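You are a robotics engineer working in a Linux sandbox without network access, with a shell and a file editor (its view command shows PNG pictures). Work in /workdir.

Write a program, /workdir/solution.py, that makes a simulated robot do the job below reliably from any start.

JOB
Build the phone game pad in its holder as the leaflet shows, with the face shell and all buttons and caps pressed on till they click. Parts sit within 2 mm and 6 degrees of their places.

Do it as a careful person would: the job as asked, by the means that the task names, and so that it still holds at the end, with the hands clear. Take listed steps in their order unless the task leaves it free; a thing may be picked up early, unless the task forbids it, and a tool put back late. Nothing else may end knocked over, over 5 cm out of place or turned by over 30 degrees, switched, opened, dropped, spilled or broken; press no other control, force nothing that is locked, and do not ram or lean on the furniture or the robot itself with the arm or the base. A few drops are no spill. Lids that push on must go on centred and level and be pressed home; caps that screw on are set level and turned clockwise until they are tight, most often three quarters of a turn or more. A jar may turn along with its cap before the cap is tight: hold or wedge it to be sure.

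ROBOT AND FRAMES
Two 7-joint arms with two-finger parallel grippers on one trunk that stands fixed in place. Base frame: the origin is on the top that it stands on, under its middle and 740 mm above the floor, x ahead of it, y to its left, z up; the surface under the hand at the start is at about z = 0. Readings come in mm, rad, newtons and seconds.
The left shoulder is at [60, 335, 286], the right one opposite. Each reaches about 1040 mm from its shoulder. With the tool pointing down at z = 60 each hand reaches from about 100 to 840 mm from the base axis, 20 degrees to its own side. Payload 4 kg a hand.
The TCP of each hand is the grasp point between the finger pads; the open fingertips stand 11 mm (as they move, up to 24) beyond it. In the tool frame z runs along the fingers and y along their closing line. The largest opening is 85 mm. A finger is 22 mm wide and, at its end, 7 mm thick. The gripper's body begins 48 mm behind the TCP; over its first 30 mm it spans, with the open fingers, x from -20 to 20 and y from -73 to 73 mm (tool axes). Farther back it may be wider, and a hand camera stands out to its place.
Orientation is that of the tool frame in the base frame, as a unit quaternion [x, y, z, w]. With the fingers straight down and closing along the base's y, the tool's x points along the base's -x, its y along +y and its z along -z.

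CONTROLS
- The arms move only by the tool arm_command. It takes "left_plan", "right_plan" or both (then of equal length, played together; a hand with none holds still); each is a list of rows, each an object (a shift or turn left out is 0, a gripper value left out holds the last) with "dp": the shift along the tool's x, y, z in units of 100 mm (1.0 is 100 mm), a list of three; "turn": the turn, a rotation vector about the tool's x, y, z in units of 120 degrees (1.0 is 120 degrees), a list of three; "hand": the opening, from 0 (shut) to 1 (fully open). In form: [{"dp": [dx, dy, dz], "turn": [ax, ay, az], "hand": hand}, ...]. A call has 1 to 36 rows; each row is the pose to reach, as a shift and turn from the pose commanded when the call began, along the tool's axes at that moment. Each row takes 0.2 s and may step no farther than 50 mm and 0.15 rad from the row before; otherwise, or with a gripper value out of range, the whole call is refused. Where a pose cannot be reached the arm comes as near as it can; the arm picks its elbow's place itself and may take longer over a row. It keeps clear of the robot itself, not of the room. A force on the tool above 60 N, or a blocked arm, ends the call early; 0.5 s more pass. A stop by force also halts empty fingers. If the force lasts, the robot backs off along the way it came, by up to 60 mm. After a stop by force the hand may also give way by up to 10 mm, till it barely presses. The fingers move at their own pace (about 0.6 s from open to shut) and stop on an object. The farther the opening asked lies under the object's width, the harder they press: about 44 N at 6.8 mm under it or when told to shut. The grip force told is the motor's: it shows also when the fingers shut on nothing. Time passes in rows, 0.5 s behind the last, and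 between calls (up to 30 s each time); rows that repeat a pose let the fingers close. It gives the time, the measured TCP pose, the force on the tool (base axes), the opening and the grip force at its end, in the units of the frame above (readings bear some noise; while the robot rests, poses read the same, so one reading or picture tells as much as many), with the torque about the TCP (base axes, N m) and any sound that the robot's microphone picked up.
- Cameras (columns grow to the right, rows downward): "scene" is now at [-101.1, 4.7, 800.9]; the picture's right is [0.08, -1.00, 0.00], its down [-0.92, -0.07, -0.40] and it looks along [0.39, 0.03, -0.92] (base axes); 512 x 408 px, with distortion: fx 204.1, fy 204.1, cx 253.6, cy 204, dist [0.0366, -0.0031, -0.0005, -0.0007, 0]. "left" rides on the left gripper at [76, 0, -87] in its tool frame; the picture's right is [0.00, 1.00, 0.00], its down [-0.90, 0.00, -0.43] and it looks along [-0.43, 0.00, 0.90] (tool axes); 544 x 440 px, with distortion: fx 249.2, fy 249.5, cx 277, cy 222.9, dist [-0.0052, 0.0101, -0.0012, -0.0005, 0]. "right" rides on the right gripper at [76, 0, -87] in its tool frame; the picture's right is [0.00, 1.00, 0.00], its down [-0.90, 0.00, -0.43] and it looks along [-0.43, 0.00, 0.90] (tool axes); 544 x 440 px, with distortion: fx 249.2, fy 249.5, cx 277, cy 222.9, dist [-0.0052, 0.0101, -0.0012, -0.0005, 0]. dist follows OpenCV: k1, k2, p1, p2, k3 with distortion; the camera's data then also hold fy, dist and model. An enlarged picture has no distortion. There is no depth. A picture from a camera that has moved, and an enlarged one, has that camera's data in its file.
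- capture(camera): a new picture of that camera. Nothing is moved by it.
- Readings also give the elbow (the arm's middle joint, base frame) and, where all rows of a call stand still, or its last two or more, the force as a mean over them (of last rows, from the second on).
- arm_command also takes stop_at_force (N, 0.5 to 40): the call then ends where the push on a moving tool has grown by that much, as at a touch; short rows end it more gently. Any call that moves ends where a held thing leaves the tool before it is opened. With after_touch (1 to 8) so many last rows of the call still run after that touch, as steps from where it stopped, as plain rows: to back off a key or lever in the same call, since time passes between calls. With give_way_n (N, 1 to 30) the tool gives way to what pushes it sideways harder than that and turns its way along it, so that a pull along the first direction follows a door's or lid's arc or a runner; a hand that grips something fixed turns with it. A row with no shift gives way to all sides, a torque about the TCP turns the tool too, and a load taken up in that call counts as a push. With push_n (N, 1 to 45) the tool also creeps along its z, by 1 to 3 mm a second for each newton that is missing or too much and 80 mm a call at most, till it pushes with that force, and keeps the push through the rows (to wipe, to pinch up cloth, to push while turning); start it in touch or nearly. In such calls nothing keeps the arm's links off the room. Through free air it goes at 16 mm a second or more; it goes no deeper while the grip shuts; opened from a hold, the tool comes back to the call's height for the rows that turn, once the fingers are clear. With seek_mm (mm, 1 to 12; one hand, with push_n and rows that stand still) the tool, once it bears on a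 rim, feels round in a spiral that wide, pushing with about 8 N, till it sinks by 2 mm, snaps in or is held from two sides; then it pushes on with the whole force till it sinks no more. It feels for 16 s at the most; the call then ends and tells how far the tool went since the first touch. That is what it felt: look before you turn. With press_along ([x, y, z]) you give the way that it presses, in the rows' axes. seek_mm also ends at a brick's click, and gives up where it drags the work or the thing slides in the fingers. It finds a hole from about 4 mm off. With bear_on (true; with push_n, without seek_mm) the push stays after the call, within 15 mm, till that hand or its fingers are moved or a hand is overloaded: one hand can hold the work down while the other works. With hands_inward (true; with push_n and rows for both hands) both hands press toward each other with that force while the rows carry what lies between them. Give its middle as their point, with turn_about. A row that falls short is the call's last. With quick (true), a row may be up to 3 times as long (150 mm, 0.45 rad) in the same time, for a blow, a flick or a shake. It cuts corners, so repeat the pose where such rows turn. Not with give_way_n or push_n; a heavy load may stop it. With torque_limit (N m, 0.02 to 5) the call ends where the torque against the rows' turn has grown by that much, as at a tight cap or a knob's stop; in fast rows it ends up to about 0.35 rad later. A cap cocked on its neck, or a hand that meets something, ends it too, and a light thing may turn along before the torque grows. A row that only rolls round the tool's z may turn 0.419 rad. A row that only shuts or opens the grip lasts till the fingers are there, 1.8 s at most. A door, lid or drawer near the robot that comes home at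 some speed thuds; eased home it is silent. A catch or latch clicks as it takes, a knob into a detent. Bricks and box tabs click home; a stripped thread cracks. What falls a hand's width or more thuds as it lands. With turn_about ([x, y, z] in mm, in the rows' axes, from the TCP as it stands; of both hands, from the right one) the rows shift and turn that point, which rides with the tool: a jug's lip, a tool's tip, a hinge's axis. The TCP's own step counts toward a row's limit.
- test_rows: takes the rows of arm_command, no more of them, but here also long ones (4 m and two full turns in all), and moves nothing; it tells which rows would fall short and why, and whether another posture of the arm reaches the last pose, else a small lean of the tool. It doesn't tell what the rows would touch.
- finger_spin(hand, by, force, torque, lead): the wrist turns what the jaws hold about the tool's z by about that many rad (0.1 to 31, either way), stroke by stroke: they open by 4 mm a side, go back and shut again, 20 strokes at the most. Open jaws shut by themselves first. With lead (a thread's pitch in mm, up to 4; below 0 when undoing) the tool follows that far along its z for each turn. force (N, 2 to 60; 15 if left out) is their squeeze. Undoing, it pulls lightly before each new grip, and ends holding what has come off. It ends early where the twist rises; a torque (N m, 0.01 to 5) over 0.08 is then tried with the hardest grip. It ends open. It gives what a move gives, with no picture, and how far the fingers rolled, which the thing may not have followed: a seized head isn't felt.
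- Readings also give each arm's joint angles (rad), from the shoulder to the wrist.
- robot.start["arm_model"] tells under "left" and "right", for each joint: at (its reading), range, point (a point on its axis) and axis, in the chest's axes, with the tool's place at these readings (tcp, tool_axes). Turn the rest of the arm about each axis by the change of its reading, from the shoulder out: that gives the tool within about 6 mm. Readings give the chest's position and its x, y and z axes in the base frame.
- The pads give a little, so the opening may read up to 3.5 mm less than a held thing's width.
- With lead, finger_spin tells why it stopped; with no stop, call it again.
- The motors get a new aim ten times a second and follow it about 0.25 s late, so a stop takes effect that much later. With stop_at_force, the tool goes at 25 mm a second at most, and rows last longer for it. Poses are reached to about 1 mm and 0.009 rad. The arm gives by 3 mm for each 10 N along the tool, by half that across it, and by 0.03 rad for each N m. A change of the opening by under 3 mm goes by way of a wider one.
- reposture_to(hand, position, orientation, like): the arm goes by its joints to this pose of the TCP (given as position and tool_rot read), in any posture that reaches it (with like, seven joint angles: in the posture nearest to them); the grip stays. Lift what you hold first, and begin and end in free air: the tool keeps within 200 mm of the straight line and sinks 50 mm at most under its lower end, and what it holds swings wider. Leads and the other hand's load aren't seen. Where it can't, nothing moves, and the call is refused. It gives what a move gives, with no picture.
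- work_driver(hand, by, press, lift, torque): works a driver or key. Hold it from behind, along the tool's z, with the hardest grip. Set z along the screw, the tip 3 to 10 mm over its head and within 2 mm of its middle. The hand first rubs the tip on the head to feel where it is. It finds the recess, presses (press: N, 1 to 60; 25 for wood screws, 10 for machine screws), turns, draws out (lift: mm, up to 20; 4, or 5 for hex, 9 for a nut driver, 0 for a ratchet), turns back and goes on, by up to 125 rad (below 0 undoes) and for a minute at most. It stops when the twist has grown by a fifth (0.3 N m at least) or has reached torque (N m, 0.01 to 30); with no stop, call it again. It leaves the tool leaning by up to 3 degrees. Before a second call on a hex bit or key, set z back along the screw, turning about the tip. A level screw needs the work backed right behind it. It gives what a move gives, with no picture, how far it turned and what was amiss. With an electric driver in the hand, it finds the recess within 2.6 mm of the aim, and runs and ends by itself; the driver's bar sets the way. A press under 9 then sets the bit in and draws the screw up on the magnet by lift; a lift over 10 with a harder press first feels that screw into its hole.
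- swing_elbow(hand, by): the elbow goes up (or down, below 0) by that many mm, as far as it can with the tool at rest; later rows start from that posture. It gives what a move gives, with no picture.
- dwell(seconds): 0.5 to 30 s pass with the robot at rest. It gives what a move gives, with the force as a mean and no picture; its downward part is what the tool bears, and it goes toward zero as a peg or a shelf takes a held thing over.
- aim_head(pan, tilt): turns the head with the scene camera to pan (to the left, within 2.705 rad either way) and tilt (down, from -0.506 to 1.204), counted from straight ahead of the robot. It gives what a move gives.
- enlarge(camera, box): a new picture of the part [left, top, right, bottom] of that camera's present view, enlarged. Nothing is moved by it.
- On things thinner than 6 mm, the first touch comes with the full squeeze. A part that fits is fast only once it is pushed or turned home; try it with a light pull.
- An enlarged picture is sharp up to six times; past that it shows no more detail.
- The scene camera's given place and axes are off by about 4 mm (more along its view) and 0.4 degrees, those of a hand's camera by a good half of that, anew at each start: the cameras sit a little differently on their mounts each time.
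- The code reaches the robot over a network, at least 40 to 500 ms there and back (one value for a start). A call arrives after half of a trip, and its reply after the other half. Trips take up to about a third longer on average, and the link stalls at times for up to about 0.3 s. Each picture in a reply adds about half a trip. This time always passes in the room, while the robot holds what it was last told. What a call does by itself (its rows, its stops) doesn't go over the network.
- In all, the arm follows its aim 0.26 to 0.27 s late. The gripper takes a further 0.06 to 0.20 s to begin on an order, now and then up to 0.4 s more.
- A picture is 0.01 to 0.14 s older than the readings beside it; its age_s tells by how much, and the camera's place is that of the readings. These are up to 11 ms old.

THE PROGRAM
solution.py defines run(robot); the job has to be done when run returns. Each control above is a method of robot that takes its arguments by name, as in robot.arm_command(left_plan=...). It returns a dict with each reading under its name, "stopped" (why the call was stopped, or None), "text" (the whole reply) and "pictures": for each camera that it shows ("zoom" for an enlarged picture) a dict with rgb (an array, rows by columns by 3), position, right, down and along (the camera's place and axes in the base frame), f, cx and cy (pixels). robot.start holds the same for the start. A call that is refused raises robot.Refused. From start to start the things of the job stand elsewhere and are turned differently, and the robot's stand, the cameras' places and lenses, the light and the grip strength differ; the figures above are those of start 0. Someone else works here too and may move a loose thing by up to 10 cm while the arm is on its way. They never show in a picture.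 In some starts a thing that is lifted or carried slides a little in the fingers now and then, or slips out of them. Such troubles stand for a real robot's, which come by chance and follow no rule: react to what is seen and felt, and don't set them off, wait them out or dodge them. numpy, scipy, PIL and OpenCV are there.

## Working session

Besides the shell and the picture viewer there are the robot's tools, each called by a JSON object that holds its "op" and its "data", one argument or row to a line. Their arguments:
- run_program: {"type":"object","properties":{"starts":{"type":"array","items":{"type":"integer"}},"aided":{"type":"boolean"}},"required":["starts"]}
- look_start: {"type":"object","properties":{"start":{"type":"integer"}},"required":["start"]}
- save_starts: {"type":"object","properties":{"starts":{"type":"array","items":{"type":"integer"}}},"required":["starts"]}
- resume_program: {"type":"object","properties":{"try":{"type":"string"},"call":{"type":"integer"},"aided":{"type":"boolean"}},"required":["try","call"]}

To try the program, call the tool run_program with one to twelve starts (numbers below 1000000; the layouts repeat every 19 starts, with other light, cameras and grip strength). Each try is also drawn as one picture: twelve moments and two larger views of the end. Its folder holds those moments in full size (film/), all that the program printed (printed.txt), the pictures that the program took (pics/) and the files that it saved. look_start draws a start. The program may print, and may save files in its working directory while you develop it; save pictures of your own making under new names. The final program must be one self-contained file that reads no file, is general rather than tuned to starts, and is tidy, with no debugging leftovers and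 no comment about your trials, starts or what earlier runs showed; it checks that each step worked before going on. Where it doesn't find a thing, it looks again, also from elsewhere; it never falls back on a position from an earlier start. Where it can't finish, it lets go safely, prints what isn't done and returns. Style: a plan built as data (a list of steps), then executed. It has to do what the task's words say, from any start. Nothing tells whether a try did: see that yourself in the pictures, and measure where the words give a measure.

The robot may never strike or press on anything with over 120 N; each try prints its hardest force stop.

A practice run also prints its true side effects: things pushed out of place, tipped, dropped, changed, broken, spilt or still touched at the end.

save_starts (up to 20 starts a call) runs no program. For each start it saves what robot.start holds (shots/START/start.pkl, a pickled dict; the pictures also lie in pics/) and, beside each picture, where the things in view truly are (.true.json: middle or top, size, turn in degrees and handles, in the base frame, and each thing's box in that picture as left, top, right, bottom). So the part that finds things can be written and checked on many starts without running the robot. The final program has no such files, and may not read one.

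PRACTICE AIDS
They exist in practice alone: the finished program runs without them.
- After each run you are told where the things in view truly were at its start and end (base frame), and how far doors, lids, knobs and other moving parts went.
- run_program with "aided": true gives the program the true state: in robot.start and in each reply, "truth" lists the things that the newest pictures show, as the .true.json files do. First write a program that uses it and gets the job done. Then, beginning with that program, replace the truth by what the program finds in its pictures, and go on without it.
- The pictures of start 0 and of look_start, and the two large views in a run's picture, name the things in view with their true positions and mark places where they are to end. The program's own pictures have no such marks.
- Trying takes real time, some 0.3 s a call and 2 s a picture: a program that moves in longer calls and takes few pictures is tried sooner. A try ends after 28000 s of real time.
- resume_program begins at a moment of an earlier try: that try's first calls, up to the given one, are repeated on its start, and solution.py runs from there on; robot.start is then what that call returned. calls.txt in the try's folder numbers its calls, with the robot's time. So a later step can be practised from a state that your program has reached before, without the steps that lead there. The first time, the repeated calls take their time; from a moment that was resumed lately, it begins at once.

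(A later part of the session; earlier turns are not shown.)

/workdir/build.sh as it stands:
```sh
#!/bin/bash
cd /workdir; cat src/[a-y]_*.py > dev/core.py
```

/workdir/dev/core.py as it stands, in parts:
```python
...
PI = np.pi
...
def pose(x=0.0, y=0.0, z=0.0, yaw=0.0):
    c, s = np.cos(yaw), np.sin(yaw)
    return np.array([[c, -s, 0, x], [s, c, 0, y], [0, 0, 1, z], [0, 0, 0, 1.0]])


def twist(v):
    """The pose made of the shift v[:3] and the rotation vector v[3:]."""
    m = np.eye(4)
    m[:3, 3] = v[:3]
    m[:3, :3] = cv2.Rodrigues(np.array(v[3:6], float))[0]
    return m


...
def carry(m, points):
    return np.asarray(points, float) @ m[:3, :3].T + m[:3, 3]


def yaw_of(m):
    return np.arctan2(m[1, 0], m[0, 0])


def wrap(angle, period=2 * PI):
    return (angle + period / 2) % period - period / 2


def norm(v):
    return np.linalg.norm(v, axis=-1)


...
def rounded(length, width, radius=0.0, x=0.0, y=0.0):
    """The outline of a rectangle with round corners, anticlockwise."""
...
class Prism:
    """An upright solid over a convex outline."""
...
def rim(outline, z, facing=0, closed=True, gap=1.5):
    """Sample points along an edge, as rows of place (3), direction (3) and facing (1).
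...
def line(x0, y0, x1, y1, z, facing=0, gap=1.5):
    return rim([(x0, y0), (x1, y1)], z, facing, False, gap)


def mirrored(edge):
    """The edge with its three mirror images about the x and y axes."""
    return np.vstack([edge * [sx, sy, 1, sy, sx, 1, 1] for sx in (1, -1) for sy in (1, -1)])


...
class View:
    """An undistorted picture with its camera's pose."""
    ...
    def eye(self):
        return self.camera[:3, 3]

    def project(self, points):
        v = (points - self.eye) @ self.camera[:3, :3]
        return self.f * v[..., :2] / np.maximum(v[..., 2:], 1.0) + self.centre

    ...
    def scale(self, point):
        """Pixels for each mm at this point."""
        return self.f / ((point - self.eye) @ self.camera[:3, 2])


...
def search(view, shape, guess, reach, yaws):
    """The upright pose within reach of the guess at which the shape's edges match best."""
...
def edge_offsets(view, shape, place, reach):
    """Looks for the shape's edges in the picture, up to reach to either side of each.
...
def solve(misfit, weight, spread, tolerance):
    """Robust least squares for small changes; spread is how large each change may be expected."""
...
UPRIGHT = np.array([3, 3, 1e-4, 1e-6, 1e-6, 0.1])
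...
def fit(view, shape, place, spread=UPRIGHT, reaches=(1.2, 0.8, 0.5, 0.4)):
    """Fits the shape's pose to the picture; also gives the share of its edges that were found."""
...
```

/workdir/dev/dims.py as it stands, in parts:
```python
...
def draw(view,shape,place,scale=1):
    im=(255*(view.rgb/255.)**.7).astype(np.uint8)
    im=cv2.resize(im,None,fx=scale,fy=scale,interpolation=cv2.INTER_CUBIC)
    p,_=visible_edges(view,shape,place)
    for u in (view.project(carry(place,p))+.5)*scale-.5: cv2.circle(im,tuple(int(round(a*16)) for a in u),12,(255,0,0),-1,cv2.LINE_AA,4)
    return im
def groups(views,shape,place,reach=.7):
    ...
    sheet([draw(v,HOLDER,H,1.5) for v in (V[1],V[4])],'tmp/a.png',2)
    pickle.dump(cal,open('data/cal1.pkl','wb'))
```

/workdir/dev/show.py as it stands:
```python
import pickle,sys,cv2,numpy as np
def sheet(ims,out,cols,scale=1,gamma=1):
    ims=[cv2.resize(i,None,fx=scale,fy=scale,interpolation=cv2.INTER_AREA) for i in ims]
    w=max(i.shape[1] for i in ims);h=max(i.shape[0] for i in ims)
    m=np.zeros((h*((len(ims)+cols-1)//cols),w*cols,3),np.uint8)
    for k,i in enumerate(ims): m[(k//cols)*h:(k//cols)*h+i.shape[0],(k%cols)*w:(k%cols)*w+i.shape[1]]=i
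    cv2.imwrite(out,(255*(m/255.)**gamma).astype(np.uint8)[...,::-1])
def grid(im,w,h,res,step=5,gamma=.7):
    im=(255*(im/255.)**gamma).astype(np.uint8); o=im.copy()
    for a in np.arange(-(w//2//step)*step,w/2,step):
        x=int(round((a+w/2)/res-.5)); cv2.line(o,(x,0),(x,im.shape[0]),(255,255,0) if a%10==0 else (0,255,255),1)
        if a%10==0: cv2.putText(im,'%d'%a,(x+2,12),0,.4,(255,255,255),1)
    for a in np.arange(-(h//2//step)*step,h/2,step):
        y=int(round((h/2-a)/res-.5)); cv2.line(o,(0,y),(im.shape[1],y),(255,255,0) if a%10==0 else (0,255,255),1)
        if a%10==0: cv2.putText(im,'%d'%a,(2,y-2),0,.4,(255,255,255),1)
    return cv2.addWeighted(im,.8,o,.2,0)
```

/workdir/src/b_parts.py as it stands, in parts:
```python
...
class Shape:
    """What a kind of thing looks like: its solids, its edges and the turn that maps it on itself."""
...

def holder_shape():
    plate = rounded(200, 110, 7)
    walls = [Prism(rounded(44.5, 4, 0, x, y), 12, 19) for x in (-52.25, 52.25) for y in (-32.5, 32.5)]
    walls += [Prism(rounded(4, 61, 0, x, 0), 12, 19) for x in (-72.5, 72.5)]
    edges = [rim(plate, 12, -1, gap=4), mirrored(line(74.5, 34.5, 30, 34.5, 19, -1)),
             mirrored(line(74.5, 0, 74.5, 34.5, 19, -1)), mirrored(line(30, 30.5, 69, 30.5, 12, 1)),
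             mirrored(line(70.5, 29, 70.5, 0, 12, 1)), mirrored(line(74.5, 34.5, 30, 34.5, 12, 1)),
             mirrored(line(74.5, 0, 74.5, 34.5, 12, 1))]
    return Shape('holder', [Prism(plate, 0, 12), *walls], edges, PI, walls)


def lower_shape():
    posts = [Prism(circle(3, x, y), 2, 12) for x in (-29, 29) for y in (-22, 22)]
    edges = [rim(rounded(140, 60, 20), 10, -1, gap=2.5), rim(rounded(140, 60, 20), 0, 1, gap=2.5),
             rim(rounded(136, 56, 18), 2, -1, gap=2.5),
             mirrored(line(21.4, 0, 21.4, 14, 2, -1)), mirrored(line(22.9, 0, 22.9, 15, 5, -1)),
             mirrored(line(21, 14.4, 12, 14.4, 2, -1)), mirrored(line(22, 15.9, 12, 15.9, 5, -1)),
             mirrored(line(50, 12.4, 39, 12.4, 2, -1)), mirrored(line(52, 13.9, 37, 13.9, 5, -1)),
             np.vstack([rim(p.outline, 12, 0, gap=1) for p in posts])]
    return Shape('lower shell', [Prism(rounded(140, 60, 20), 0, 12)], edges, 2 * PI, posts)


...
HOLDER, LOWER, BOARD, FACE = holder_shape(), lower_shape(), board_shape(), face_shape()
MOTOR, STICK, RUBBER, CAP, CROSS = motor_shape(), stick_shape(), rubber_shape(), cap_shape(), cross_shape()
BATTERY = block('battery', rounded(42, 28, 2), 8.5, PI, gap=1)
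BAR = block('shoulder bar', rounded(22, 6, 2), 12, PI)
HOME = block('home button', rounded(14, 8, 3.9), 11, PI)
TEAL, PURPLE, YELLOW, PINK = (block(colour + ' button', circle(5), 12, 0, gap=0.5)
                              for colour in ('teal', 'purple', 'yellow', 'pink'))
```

View /workdir/tmp/a.png

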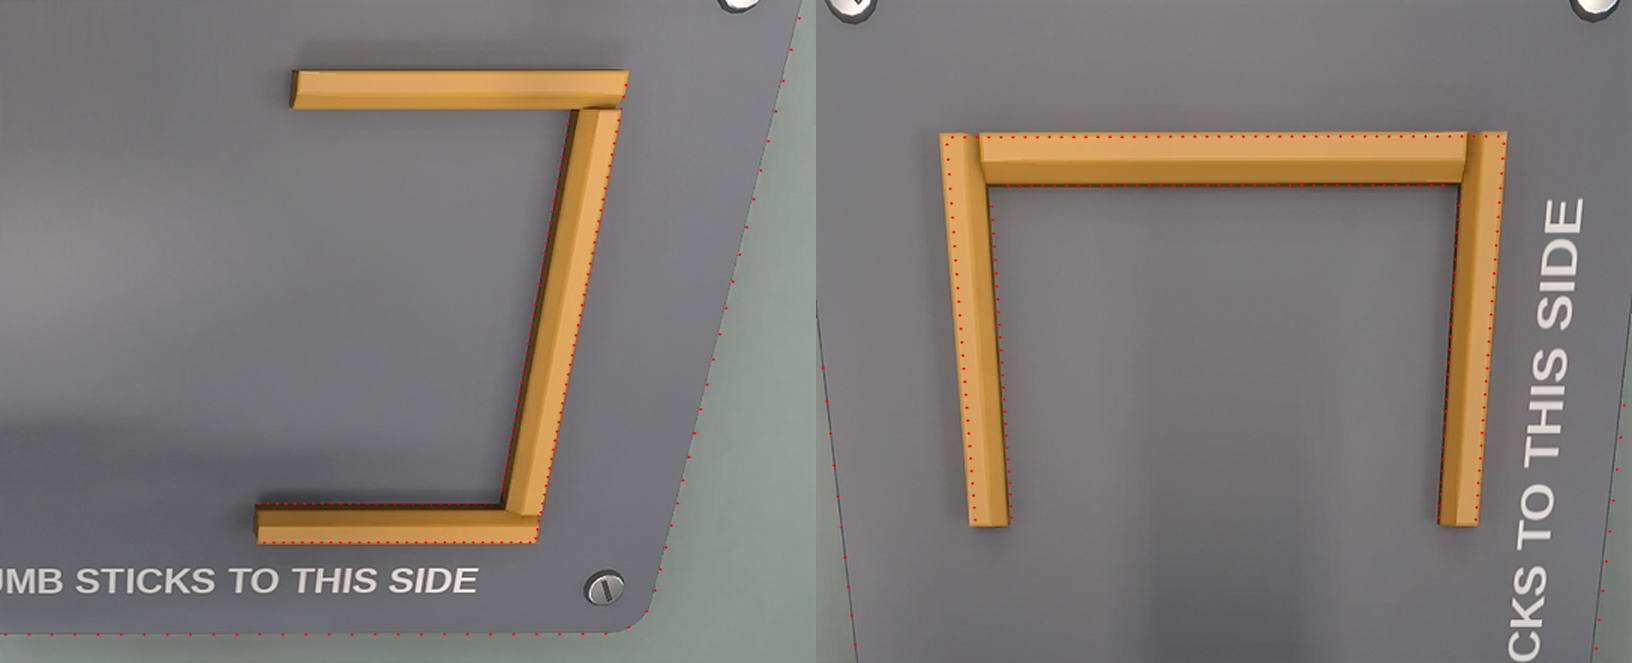

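```bash
cd /workdir; python3 - <<'EOF'
s=open('src/b_parts.py').read()
a=s.index("def holder_shape"); e=s.index("def lower_shape")
s=s[:a]+'''def holder_shape():
    plate = rounded(200, 110, 7)
    walls = [Prism(rounded(45, 4.5, 0, x, y), 12, 18) for x in (-52.5, 52.5) for y in (-32.75, 32.75)]
    walls += [Prism(rounded(4.5, 61, 0, x, 0), 12, 18) for x in (-72.75, 72.75)]
    edges = [rim(plate, 12, -1, gap=4), mirrored(line(74, 35, 31, 35, 18, -1)),
             mirrored(line(75, 0, 75, 34, 18, -1)), mirrored(line(74, 35, 31, 35, 12, 1)),
             mirrored(line(75, 0, 75, 34, 12, 1))]
    return Shape('holder', [Prism(plate, 0, 12), *walls], edges, PI, walls)


'''+s[e:]
open('src/b_parts.py','w').write(s)
EOF
./build.sh; sed -i "s/^    cal={}/    cal={}; import core; core.UPRIGHT[5]=1e-6/" dev/dims.py; python3 dev/dims.py
cat > dev/dims2.py <<'EOF'
from dims import *
import core
cal=pickle.load(open('data/cal1.pkl','rb'))
L2=pickle.load(open('runs/004_start0/log.pkl','rb'))
def joint(V,shape,place):
    for reach in (1.5,1,.6,.4):
        E=[]
        for v in V:
            try: E.append((v,edge_offsets(v,shape,place,reach)))
            except Trouble: pass
        def mis(x): return np.concatenate([((v.project(carry(place@twist(x),e[0]))-e[2])*e[1]).sum(1)/v.scale(place[:3,3]) for v,e in E])
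        sp=UPRIGHT.copy()
        if shape.round: sp[5]=1e-6
        place=place@twist(solve(mis,np.concatenate([e[3] for v,e in E]),sp,reach/2))
    return place
S={'lower':(LOWER,148,112,-144),'board':(BOARD,366,258,-119),'face':(FACE,265,-238,34),'motor':(MOTOR,438,478,-131),'stick':(STICK,469,392,-26),'battery':(BATTERY,462,546,-172),
 'rubber':(RUBBER,340,463,0),'cap':(CAP,313,-384,0),'cross':(CROSS,448,-93,-157),'bar':(BAR,390,-385,-3),'home':(HOME,412,-47,139),'button':(YELLOW,353,-363,0)}
ims=[]
for tag in sys.argv[1:] or S:
    sh,x,y,a=S[tag]
    V=[View(l['pic'],cal[l['hand']]) for l in L+(L2[33:] if tag in('bar','home','button','cross') else []) if l['tag'].split('_')[0]==tag]
    P=joint(V,sh,pose(x,y,sh.rest,np.radians(a)))
    print(tag,P[:2,3]-[x,y],round(np.degrees(wrap(yaw_of(P)-np.radians(a))),2))
    groups(V,sh,P,.8)
    out=[]
    for v in V[::4] if len(V)>10 else V:
        try:
            g,sc=search(v,sh,pose(2,-3)@P,8,yaw_of(P)+np.radians([-8,-4,1,4,8])); q,share=fit(v,sh,g)
            d=q[:2,3]-P[:2,3]; e=v.eye[:2]-P[:2,3]; e/=norm(e)
            out.append('[%.2f %.2f %.1f | %.2f %.2f]'%(d@e,d[0]*e[1]-d[1]*e[0],0 if sh.round else np.degrees(wrap(yaw_of(q)-yaw_of(P))),sc,share))
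        except Trouble: pass
    print('   single',*out)
    ims+=[draw(v,sh,P) for v in ([V[2],V[5],V[-1]] if len(V)>10 else V[:3])]
sheet(ims,'tmp/a.png',3)
EOF
python3 dev/dims2.py
```

```text
left [ 0.94 -0.13  1.11 -1.95 -2.05  1.73] [302.96  38.48  -0.  ] -90.00000001691234 0.14222438428166045
   0 z 12.0 f -1.0 n 1239 w 0.94 dx dy dz grow [ 0.03 -0.04 -0.77  0.18] mad 0.17 -> 0.09
   1 z 18.0 f -1.0 n 889 w 1.00 dx dy dz grow [ 0.   -0.05 -0.81  0.41] mad 0.19 -> 0.09
   2 z 18.0 f -1.0 n 1002 w 0.99 dx dy dz grow [ 0.03 -0.   -0.53  0.18] mad 0.09 -> 0.07
   3 z 12.0 f 1.0 n 74 w 1.00 dx dy dz grow [ 0.   -0.03 -0.01  0.09] mad 0.14 -> 0.04
right [-1.71  0.49  1.12 -0.15 -0.26  3.45] [301.97  39.08   0.  ] -89.99999998253921 0.12484064306586005
   0 z 12.0 f -1.0 n 1256 w 0.97 dx dy dz grow [ 0.05  0.03 -0.21  0.04] mad 0.12 -> 0.11
   1 z 18.0 f -1.0 n 889 w 1.00 dx dy dz grow [ 0.    0.05 -0.45  0.34] mad 0.18 -> 0.06
   2 z 18.0 f -1.0 n 1001 w 1.00 dx dy dz grow [ 0.04 -0.   -0.63  0.25] mad 0.13 -> 0.07
   3 z 12.0 f 1.0 n 112 w 1.00 dx dy dz grow [ 0.   -0.03 -0.01  0.08] mad 0.13 -> 0.04
lower [ 0.84 -0.19] -0.13
   0 z 10.0 f -1.0 n 973 w 0.94 dx dy dz grow [ 0.02 -0.03  0.44 -0.25] mad 0.21 -> 0.15
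   1 z 0.0 f 1.0 n 49 w 0.98 dx dy dz grow [-0.04 -0.13  0.51 -0.08] mad 0.34 -> 0.16
   2 z 2.0 f -1.0 n 922 w 0.96 dx dy dz grow [ 0.01  0.02 -0.04 -0.11] mad 0.17 -> 0.11
   3 z 2.0 f -1.0 n 324 w 0.99 dx dy dz grow [ 0.02  0.   -0.55  0.16] mad 0.15 -> 0.07
   4 z 5.0 f -1.0 n 360 w 0.95 dx dy dz grow [-0.21  0.   -0.69 -0.12] mad 0.25 -> 0.12
   5 z 2.0 f -1.0 n 235 w 0.98 dx dy dz grow [ 0.    0.02 -0.75  0.18] mad 0.22 -> 0.14
   6 z 5.0 f -1.0 n 232 w 0.95 dx dy dz grow [ 0.    0.06 -0.38  0.06] mad 0.18 -> 0.18
   7 z 2.0 f -1.0 n 133 w 0.97 dx dy dz grow [-0.   -0.01 -0.66  0.07] mad 0.26 -> 0.26
   8 z 5.0 f -1.0 n 260 w 0.96 dx dy dz grow [-0.    0.07 -0.57  0.07] mad 0.29 -> 0.25
   9 z 12.0 f 0.0 n 799 w 0.97 dx dy dz grow [ 0.08 -0.02  0.29 -0.11] mad 0.22 -> 0.16
   single [0.15 0.18 0.0 | 0.67 0.82] [0.01 -0.08 0.1 | 0.65 0.69] [0.03 -0.15 0.4 | 0.65 0.56] [0.08 0.13 -0.0 | 0.66 0.73]
board [0.54 0.42] 0.13
   0 z 2.0 f -1.0 n 885 w 0.97 dx dy dz grow [ 0.04  0.03 -0.75 -0.  ] mad 0.24 -> 0.13
   1 z 0.0 f 1.0 n 116 w 1.00 dx dy dz grow [-0.28  0.14  0.42 -0.16] mad 0.43 -> 0.11
   2 z 7.0 f 0.0 n 344 w 1.00 dx dy dz grow [-0.35  0.07 -0.46  0.11] mad 0.19 -> 0.15
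   3 z 7.0 f 0.0 n 304 w 1.00 dx dy dz grow [-0.02  0.29 -0.32  0.08] mad 0.26 -> 0.13
   4 z 7.0 f 0.0 n 341 w 0.99 dx dy dz grow [ 0.17 -0.01 -0.3   0.06] mad 0.12 -> 0.11
   5 z 2.0 f 0.0 n 180 w 0.99 dx dy dz grow [ 0.1   0.03 -0.59 -0.13] mad 0.23 -> 0.12
   6 z 2.0 f 0.0 n 179 w 0.99 dx dy dz grow [ 0.02  0.06 -0.31 -0.06] mad 0.18 -> 0.17
   7 z 5.0 f 0.0 n 120 w 1.00 dx dy dz grow [ 0.17 -0.03 -0.39 -0.05] mad 0.16 -> 0.10
   8 z 5.0 f 0.0 n 120 w 1.00 dx dy dz grow [-0.02  0.01 -0.28 -0.06] mad 0.12 -> 0.07
   9 z 3.0 f 0.0 n 126 w 0.98 dx dy dz grow [ 0.    0.01 -1.66 -0.04] mad 0.24 -> 0.11
   10 z 3.0 f 0.0 n 118 w 0.99 dx dy dz grow [ 0.   -0.04 -0.62  0.11] mad 0.28 -> 0.14
   11 z 3.0 f 0.0 n 119 w 0.99 dx dy dz grow [ 0.    0.02 -1.71 -0.06] mad 0.24 -> 0.11
   12 z 3.0 f 0.0 n 119 w 0.99 dx dy dz grow [ 0.   -0.05 -0.44  0.15] mad 0.26 -> 0.08
   single [0.19 -0.01 0.1 | 0.70 0.90] [0.28 0.06 -0.0 | 0.71 0.85] [0.51 0.05 0.1 | 0.68 0.77] [0.30 0.29 0.1 | 0.74 0.72]
face [0.17 0.6 ] -0.06
   0 z 16.0 f 0.0 n 1159 w 1.00 dx dy dz grow [-0.01 -0.06 -0.02 -0.11] mad 0.13 -> 0.07
   1 z 15.3 f 1.0 n 172 w 1.00 dx dy dz grow [-0.61  0.35  0.61  0.34] mad 0.35 -> 0.05
   2 z 15.3 f 1.0 n 160 w 1.00 dx dy dz grow [0.44 0.41 0.57 0.32] mad 0.36 -> 0.07
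   3 z 15.3 f 1.0 n 62 w 1.00 dx dy dz grow [0.03 0.21 0.52 0.17] mad 0.19 -> 0.05
   4 z 15.3 f 1.0 n 96 w 1.00 dx dy dz grow [-0.11 -0.04  0.27 -0.04] mad 0.18 -> 0.04
   5 z 15.3 f 1.0 n 92 w 1.00 dx dy dz grow [ 0.2  -0.02  0.29  0.  ] mad 0.14 -> 0.03
   6 z 15.3 f 1.0 n 86 w 1.00 dx dy dz grow [ 0.17 -0.11  0.46  0.03] mad 0.11 -> 0.06
   7 z 14.0 f -1.0 n 165 w 0.96 dx dy dz grow [-0.19  0.33 -0.54  0.21] mad 0.35 -> 0.08
   8 z 14.0 f -1.0 n 176 w 0.99 dx dy dz grow [ 0.29  0.39 -0.49  0.2 ] mad 0.37 -> 0.07
   9 z 14.0 f -1.0 n 100 w 1.00 dx dy dz grow [ 0.02  0.2  -0.61  0.11] mad 0.16 -> 0.04
   10 z 14.0 f -1.0 n 133 w 1.00 dx dy dz grow [-0.08 -0.05 -0.69  0.02] mad 0.19 -> 0.05
   11 z 14.0 f -1.0 n 126 w 1.00 dx dy dz grow [ 0.23 -0.03 -0.76  0.04] mad 0.22 -> 0.05
   12 z 14.0 f -1.0 n 78 w 1.00 dx dy dz grow [ 0.15 -0.08 -0.67  0.01] mad 0.33 -> 0.06
   13 z 16.0 f 0.0 n 282 w 1.00 dx dy dz grow [-0.04 -0.05  0.43  0.06] mad 0.13 -> 0.04
   14 z 16.0 f 0.0 n 232 w 1.00 dx dy dz grow [-0.08 -0.06  0.44  0.06] mad 0.13 -> 0.05
   15 z 16.0 f 0.0 n 227 w 0.99 dx dy dz grow [-0.1  -0.03  0.43  0.07] mad 0.12 -> 0.04
   16 z 16.0 f 0.0 n 232 w 0.99 dx dy dz grow [-0.06 -0.01  0.42  0.07] mad 0.11 -> 0.04
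   single [0.13 0.10 -0.0 | 0.78 0.84] [-0.04 -0.02 0.1 | 0.79 0.93] [0.00 -0.15 -0.0 | 0.79 0.89] [-0.05 -0.01 -0.2 | 0.79 0.81]
motor [1.08 0.42] 0.46
   0 z 0.3 f 1.0 n 90 w 0.98 dx dy dz grow [-0.08 -0.17 -0.08  0.06] mad 0.08 -> 0.05
   1 z 2.2 f -1.0 n 82 w 0.99 dx dy dz grow [-0.2   0.02  0.17 -0.05] mad 0.09 -> 0.05
   2 z 9.7 f 0.0 n 216 w 0.99 dx dy dz grow [ 0.03 -0.01 -0.31 -0.18] mad 0.25 -> 0.17
   single [0.28 -0.03 -0.5 | 0.70 0.90] [0.40 0.10 1.2 | 0.73 0.80] [-0.03 0.35 0.2 | 0.69 0.80] [0.03 0.17 -0.4 | 0.76 0.86]
stick [0.86 0.2 ] -0.13
   0 z 7.8 f 0.0 n 267 w 0.99 dx dy dz grow [ 0.01  0.02  0.06 -0.24] mad 0.22 -> 0.11
   1 z 0.3 f 1.0 n 46 w 0.95 dx dy dz grow [ 0.   -0.09 -0.06 -0.12] mad 0.16 -> 0.10
   2 z 8.0 f 0.0 n 137 w 0.98 dx dy dz grow [ 0.07 -0.1   0.12 -0.13] mad 0.17 -> 0.09
   single [0.01 -0.15 1.4 | 0.73 0.78] [-0.02 0.31 0.4 | 0.77 0.93] [-0.09 0.18 0.5 | 0.76 0.93]
battery [0.65 0.59] -0.17
   0 z 8.2 f 0.0 n 272 w 1.00 dx dy dz grow [ 0.24  0.07 -0.68 -0.18] mad 0.32 -> 0.14
   1 z 0.3 f 1.0 n 66 w 0.92 dx dy dz grow [-0.01 -0.21  0.02  0.16] mad 0.16 -> 0.05
   single [-0.46 0.27 -0.4 | 0.80 0.79] [0.35 0.56 -0.0 | 0.78 0.76]
rubber [ 0.74 -0.07] 0.0
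   0 z 5.0 f 0.0 n 372 w 1.00 dx dy dz grow [ 0.01 -0.05 -0.1  -0.01] mad 0.12 -> 0.10
   1 z 0.0 f 1.0 n 95 w 1.00 dx dy dz grow [-0.02  0.35 -0.22 -0.07] mad 0.22 -> 0.08
   2 z 5.0 f 0.0 n 96 w 1.00 dx dy dz grow [ 0.04 -0.02  0.34  0.16] mad 0.18 -> 0.11
   single [-0.10 -0.07 0.0 | 0.83 0.93] [0.07 0.18 0.0 | 0.84 0.98] [0.06 0.16 0.0 | 0.88 0.96] [-0.06 0.24 0.0 | 0.86 0.97]
cap [-0.19  1.49] -0.0
   0 z 14.5 f -1.0 n 68 w 0.98 dx dy dz grow [ 0.65  0.2  -0.22 -0.03] mad 0.39 -> 0.07
   1 z 7.0 f 1.0 n 66 w 0.99 dx dy dz grow [ 0.02 -0.11  0.34 -0.04] mad 0.22 -> 0.07
   single [0.75 -0.08 0.0 | 0.85 1.00] [-0.17 0.20 0.0 | 0.74 0.92] [-0.48 -0.01 0.0 | 0.70 0.91]
cross [-0.24  0.86] 0.5
   0 z 14.7 f -1.0 n 256 w 1.00 dx dy dz grow [-0.03 -0.02 -0.36  0.09] mad 0.14 -> 0.11
   1 z 9.3 f 1.0 n 163 w 0.99 dx dy dz grow [-0.22 -0.06 -0.33  0.01] mad 0.15 -> 0.16
   single [0.24 -0.11 -0.0 | 0.72 1.00] [0.06 0.03 0.1 | 0.66 1.00] [0.25 0.18 -0.3 | 0.67 0.98] [-0.01 -0.17 -0.1 | 0.75 0.98] [-0.11 -0.22 0.0 | 0.68 1.00]
bar [0.4 1.3] -0.21
   0 z 11.7 f 0.0 n 150 w 0.99 dx dy dz grow [-0.01  0.03  0.09 -0.08] mad 0.08 -> 0.05
   1 z 0.3 f 1.0 n 33 w 0.98 dx dy dz grow [ 0.16 -0.19  0.34 -0.04] mad 0.36 -> 0.02
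   single [0.03 -0.02 0.3 | 0.87 0.99] [-0.18 0.13 0.0 | 0.83 0.99]
home [0.09 0.58] -2.85
   0 z 10.7 f 0.0 n 106 w 0.99 dx dy dz grow [ 0.03 -0.   -0.08 -0.07] mad 0.10 -> 0.10
   1 z 0.3 f 1.0 n 24 w 0.97 dx dy dz grow [ 0.04 -0.03  0.03 -0.14] mad 0.17 -> 0.12
   single [-0.05 0.16 2.7 | 0.88 0.88] [-0.00 0.01 1.5 | 0.81 0.94]
button [0.   1.22] -0.0
   0 z 11.7 f 0.0 n 124 w 0.99 dx dy dz grow [-0.01  0.    0.01 -0.05] mad 0.05 -> 0.03
   1 z 0.3 f 1.0 n 26 w 0.98 dx dy dz grow [ 0.05 -0.25  0.35 -0.03] mad 0.26 -> 0.04
   single [0.00 0.02 0.0 | 0.87 0.99] [-0.08 -0.03 0.0 | 0.81 0.91]
```

```bash
cd /workdir; ls -la . dev src data | head -120
```

```text
.:
total 60
drwxr-xr-x 10 agent agent 4096 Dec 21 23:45 .
drwxr-xr-x 22 root  root  4096 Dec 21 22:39 ..
-rwxr-xr-x  1 agent agent   58 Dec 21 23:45 build.sh
drwxr-xr-x  2 agent agent 4096 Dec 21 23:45 data
drwxr-xr-x  2 agent agent 4096 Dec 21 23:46 dev
-rw-r--r--  1 agent agent  532 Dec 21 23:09 mont.py
drwxr-xr-x  2 agent agent 4096 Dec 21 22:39 pics
drwxr-xr-x 27 agent agent 4096 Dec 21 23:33 runs
drwxr-xr-x 21 agent agent 4096 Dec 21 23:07 shots
-rw-r--r--  1 agent agent 7427 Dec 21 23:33 solution.py
drwxr-xr-x  2 agent agent 4096 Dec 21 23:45 src
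drwxr-xr-x  3 agent agent 4096 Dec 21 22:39 start0
drwxr-xr-x  2 agent agent 4096 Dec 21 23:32 tmp

data:
total 399856
drwxr-xr-x  2 agent agent     4096 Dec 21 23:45 .
drwxr-xr-x 10 agent agent     4096 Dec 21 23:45 ..
-rw-r--r--  1 agent agent      309 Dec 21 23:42 cal0.pkl
-rw-r--r--  1 agent agent      457 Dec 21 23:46 cal1.pkl
-rw-r--r--  1 agent agent 80848922 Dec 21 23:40 geo0.pkl
-rw-r--r--  1 agent agent 17293336 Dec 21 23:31 survey0.pkl
-rw-r--r--  1 agent agent 17293157 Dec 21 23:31 survey1.pkl
-rw-r--r--  1 agent agent 17292959 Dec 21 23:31 survey10.pkl
-rw-r--r--  1 agent agent 17292959 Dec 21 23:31 survey11.pkl
-rw-r--r--  1 agent agent 17292959 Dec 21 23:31 survey12.pkl
-rw-r--r--  1 agent agent 17292959 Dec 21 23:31 survey13.pkl
-rw-r--r--  1 agent agent 17293157 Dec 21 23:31 survey14.pkl
-rw-r--r--  1 agent agent 17293157 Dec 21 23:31 survey15.pkl
-rw-r--r--  1 agent agent 17293166 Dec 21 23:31 survey16.pkl
-rw-r--r--  1 agent agent 17293157 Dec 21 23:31 survey17.pkl
-rw-r--r--  1 agent agent 17292959 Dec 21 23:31 survey18.pkl
-rw-r--r--  1 agent agent 17293157 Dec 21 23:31 survey2.pkl
-rw-r--r--  1 agent agent 17293157 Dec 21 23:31 survey3.pkl
-rw-r--r--  1 agent agent 17293336 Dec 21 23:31 survey4.pkl
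-rw-r--r--  1 agent agent 17293157 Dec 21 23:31 survey5.pkl
-rw-r--r--  1 agent agent 17293157 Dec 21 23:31 survey6.pkl
-rw-r--r--  1 agent agent 17292959 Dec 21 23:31 survey7.pkl
-rw-r--r--  1 agent agent 17292959 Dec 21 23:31 survey8.pkl
-rw-r--r--  1 agent agent 17293364 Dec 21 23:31 survey9.pkl

dev:
total 76
drwxr-xr-x  2 agent agent  4096 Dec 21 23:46 .
drwxr-xr-x 10 agent agent  4096 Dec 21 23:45 ..
-rw-r--r--  1 agent agent  2397 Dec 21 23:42 ba.py
-rw-r--r--  1 agent agent 17994 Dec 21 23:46 core.py
-rw-r--r--  1 agent agent  2001 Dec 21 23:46 dims.py
-rw-r--r--  1 agent agent  1841 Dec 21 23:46 dims2.py
-rw-r--r--  1 agent agent  1757 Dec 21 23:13 e1.py
-rw-r--r--  1 agent agent  1817 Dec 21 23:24 e2.py
-rw-r--r--  1 agent agent  1714 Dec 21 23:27 e3.py
-rw-r--r--  1 agent agent  2349 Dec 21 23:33 e4.py
-rw-r--r--  1 agent agent  2209 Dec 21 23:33 kin.py
-rw-r--r--  1 agent agent  2869 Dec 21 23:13 lib0.py
-rw-r--r--  1 agent agent   531 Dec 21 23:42 o.py
-rw-r--r--  1 agent agent  1086 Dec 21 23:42 show.py
-rw-r--r--  1 agent agent   996 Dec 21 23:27 vis0.py

src:
total 32
drwxr-xr-x  2 agent agent 4096 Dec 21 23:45 .
drwxr-xr-x 10 agent agent 4096 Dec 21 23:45 ..
-rw-r--r--  1 agent agent 4599 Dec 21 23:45 a_head.py
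-rw-r--r--  1 agent agent 5258 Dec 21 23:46 b_parts.py
-rw-r--r--  1 agent agent 8137 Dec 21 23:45 c_vision.py
```

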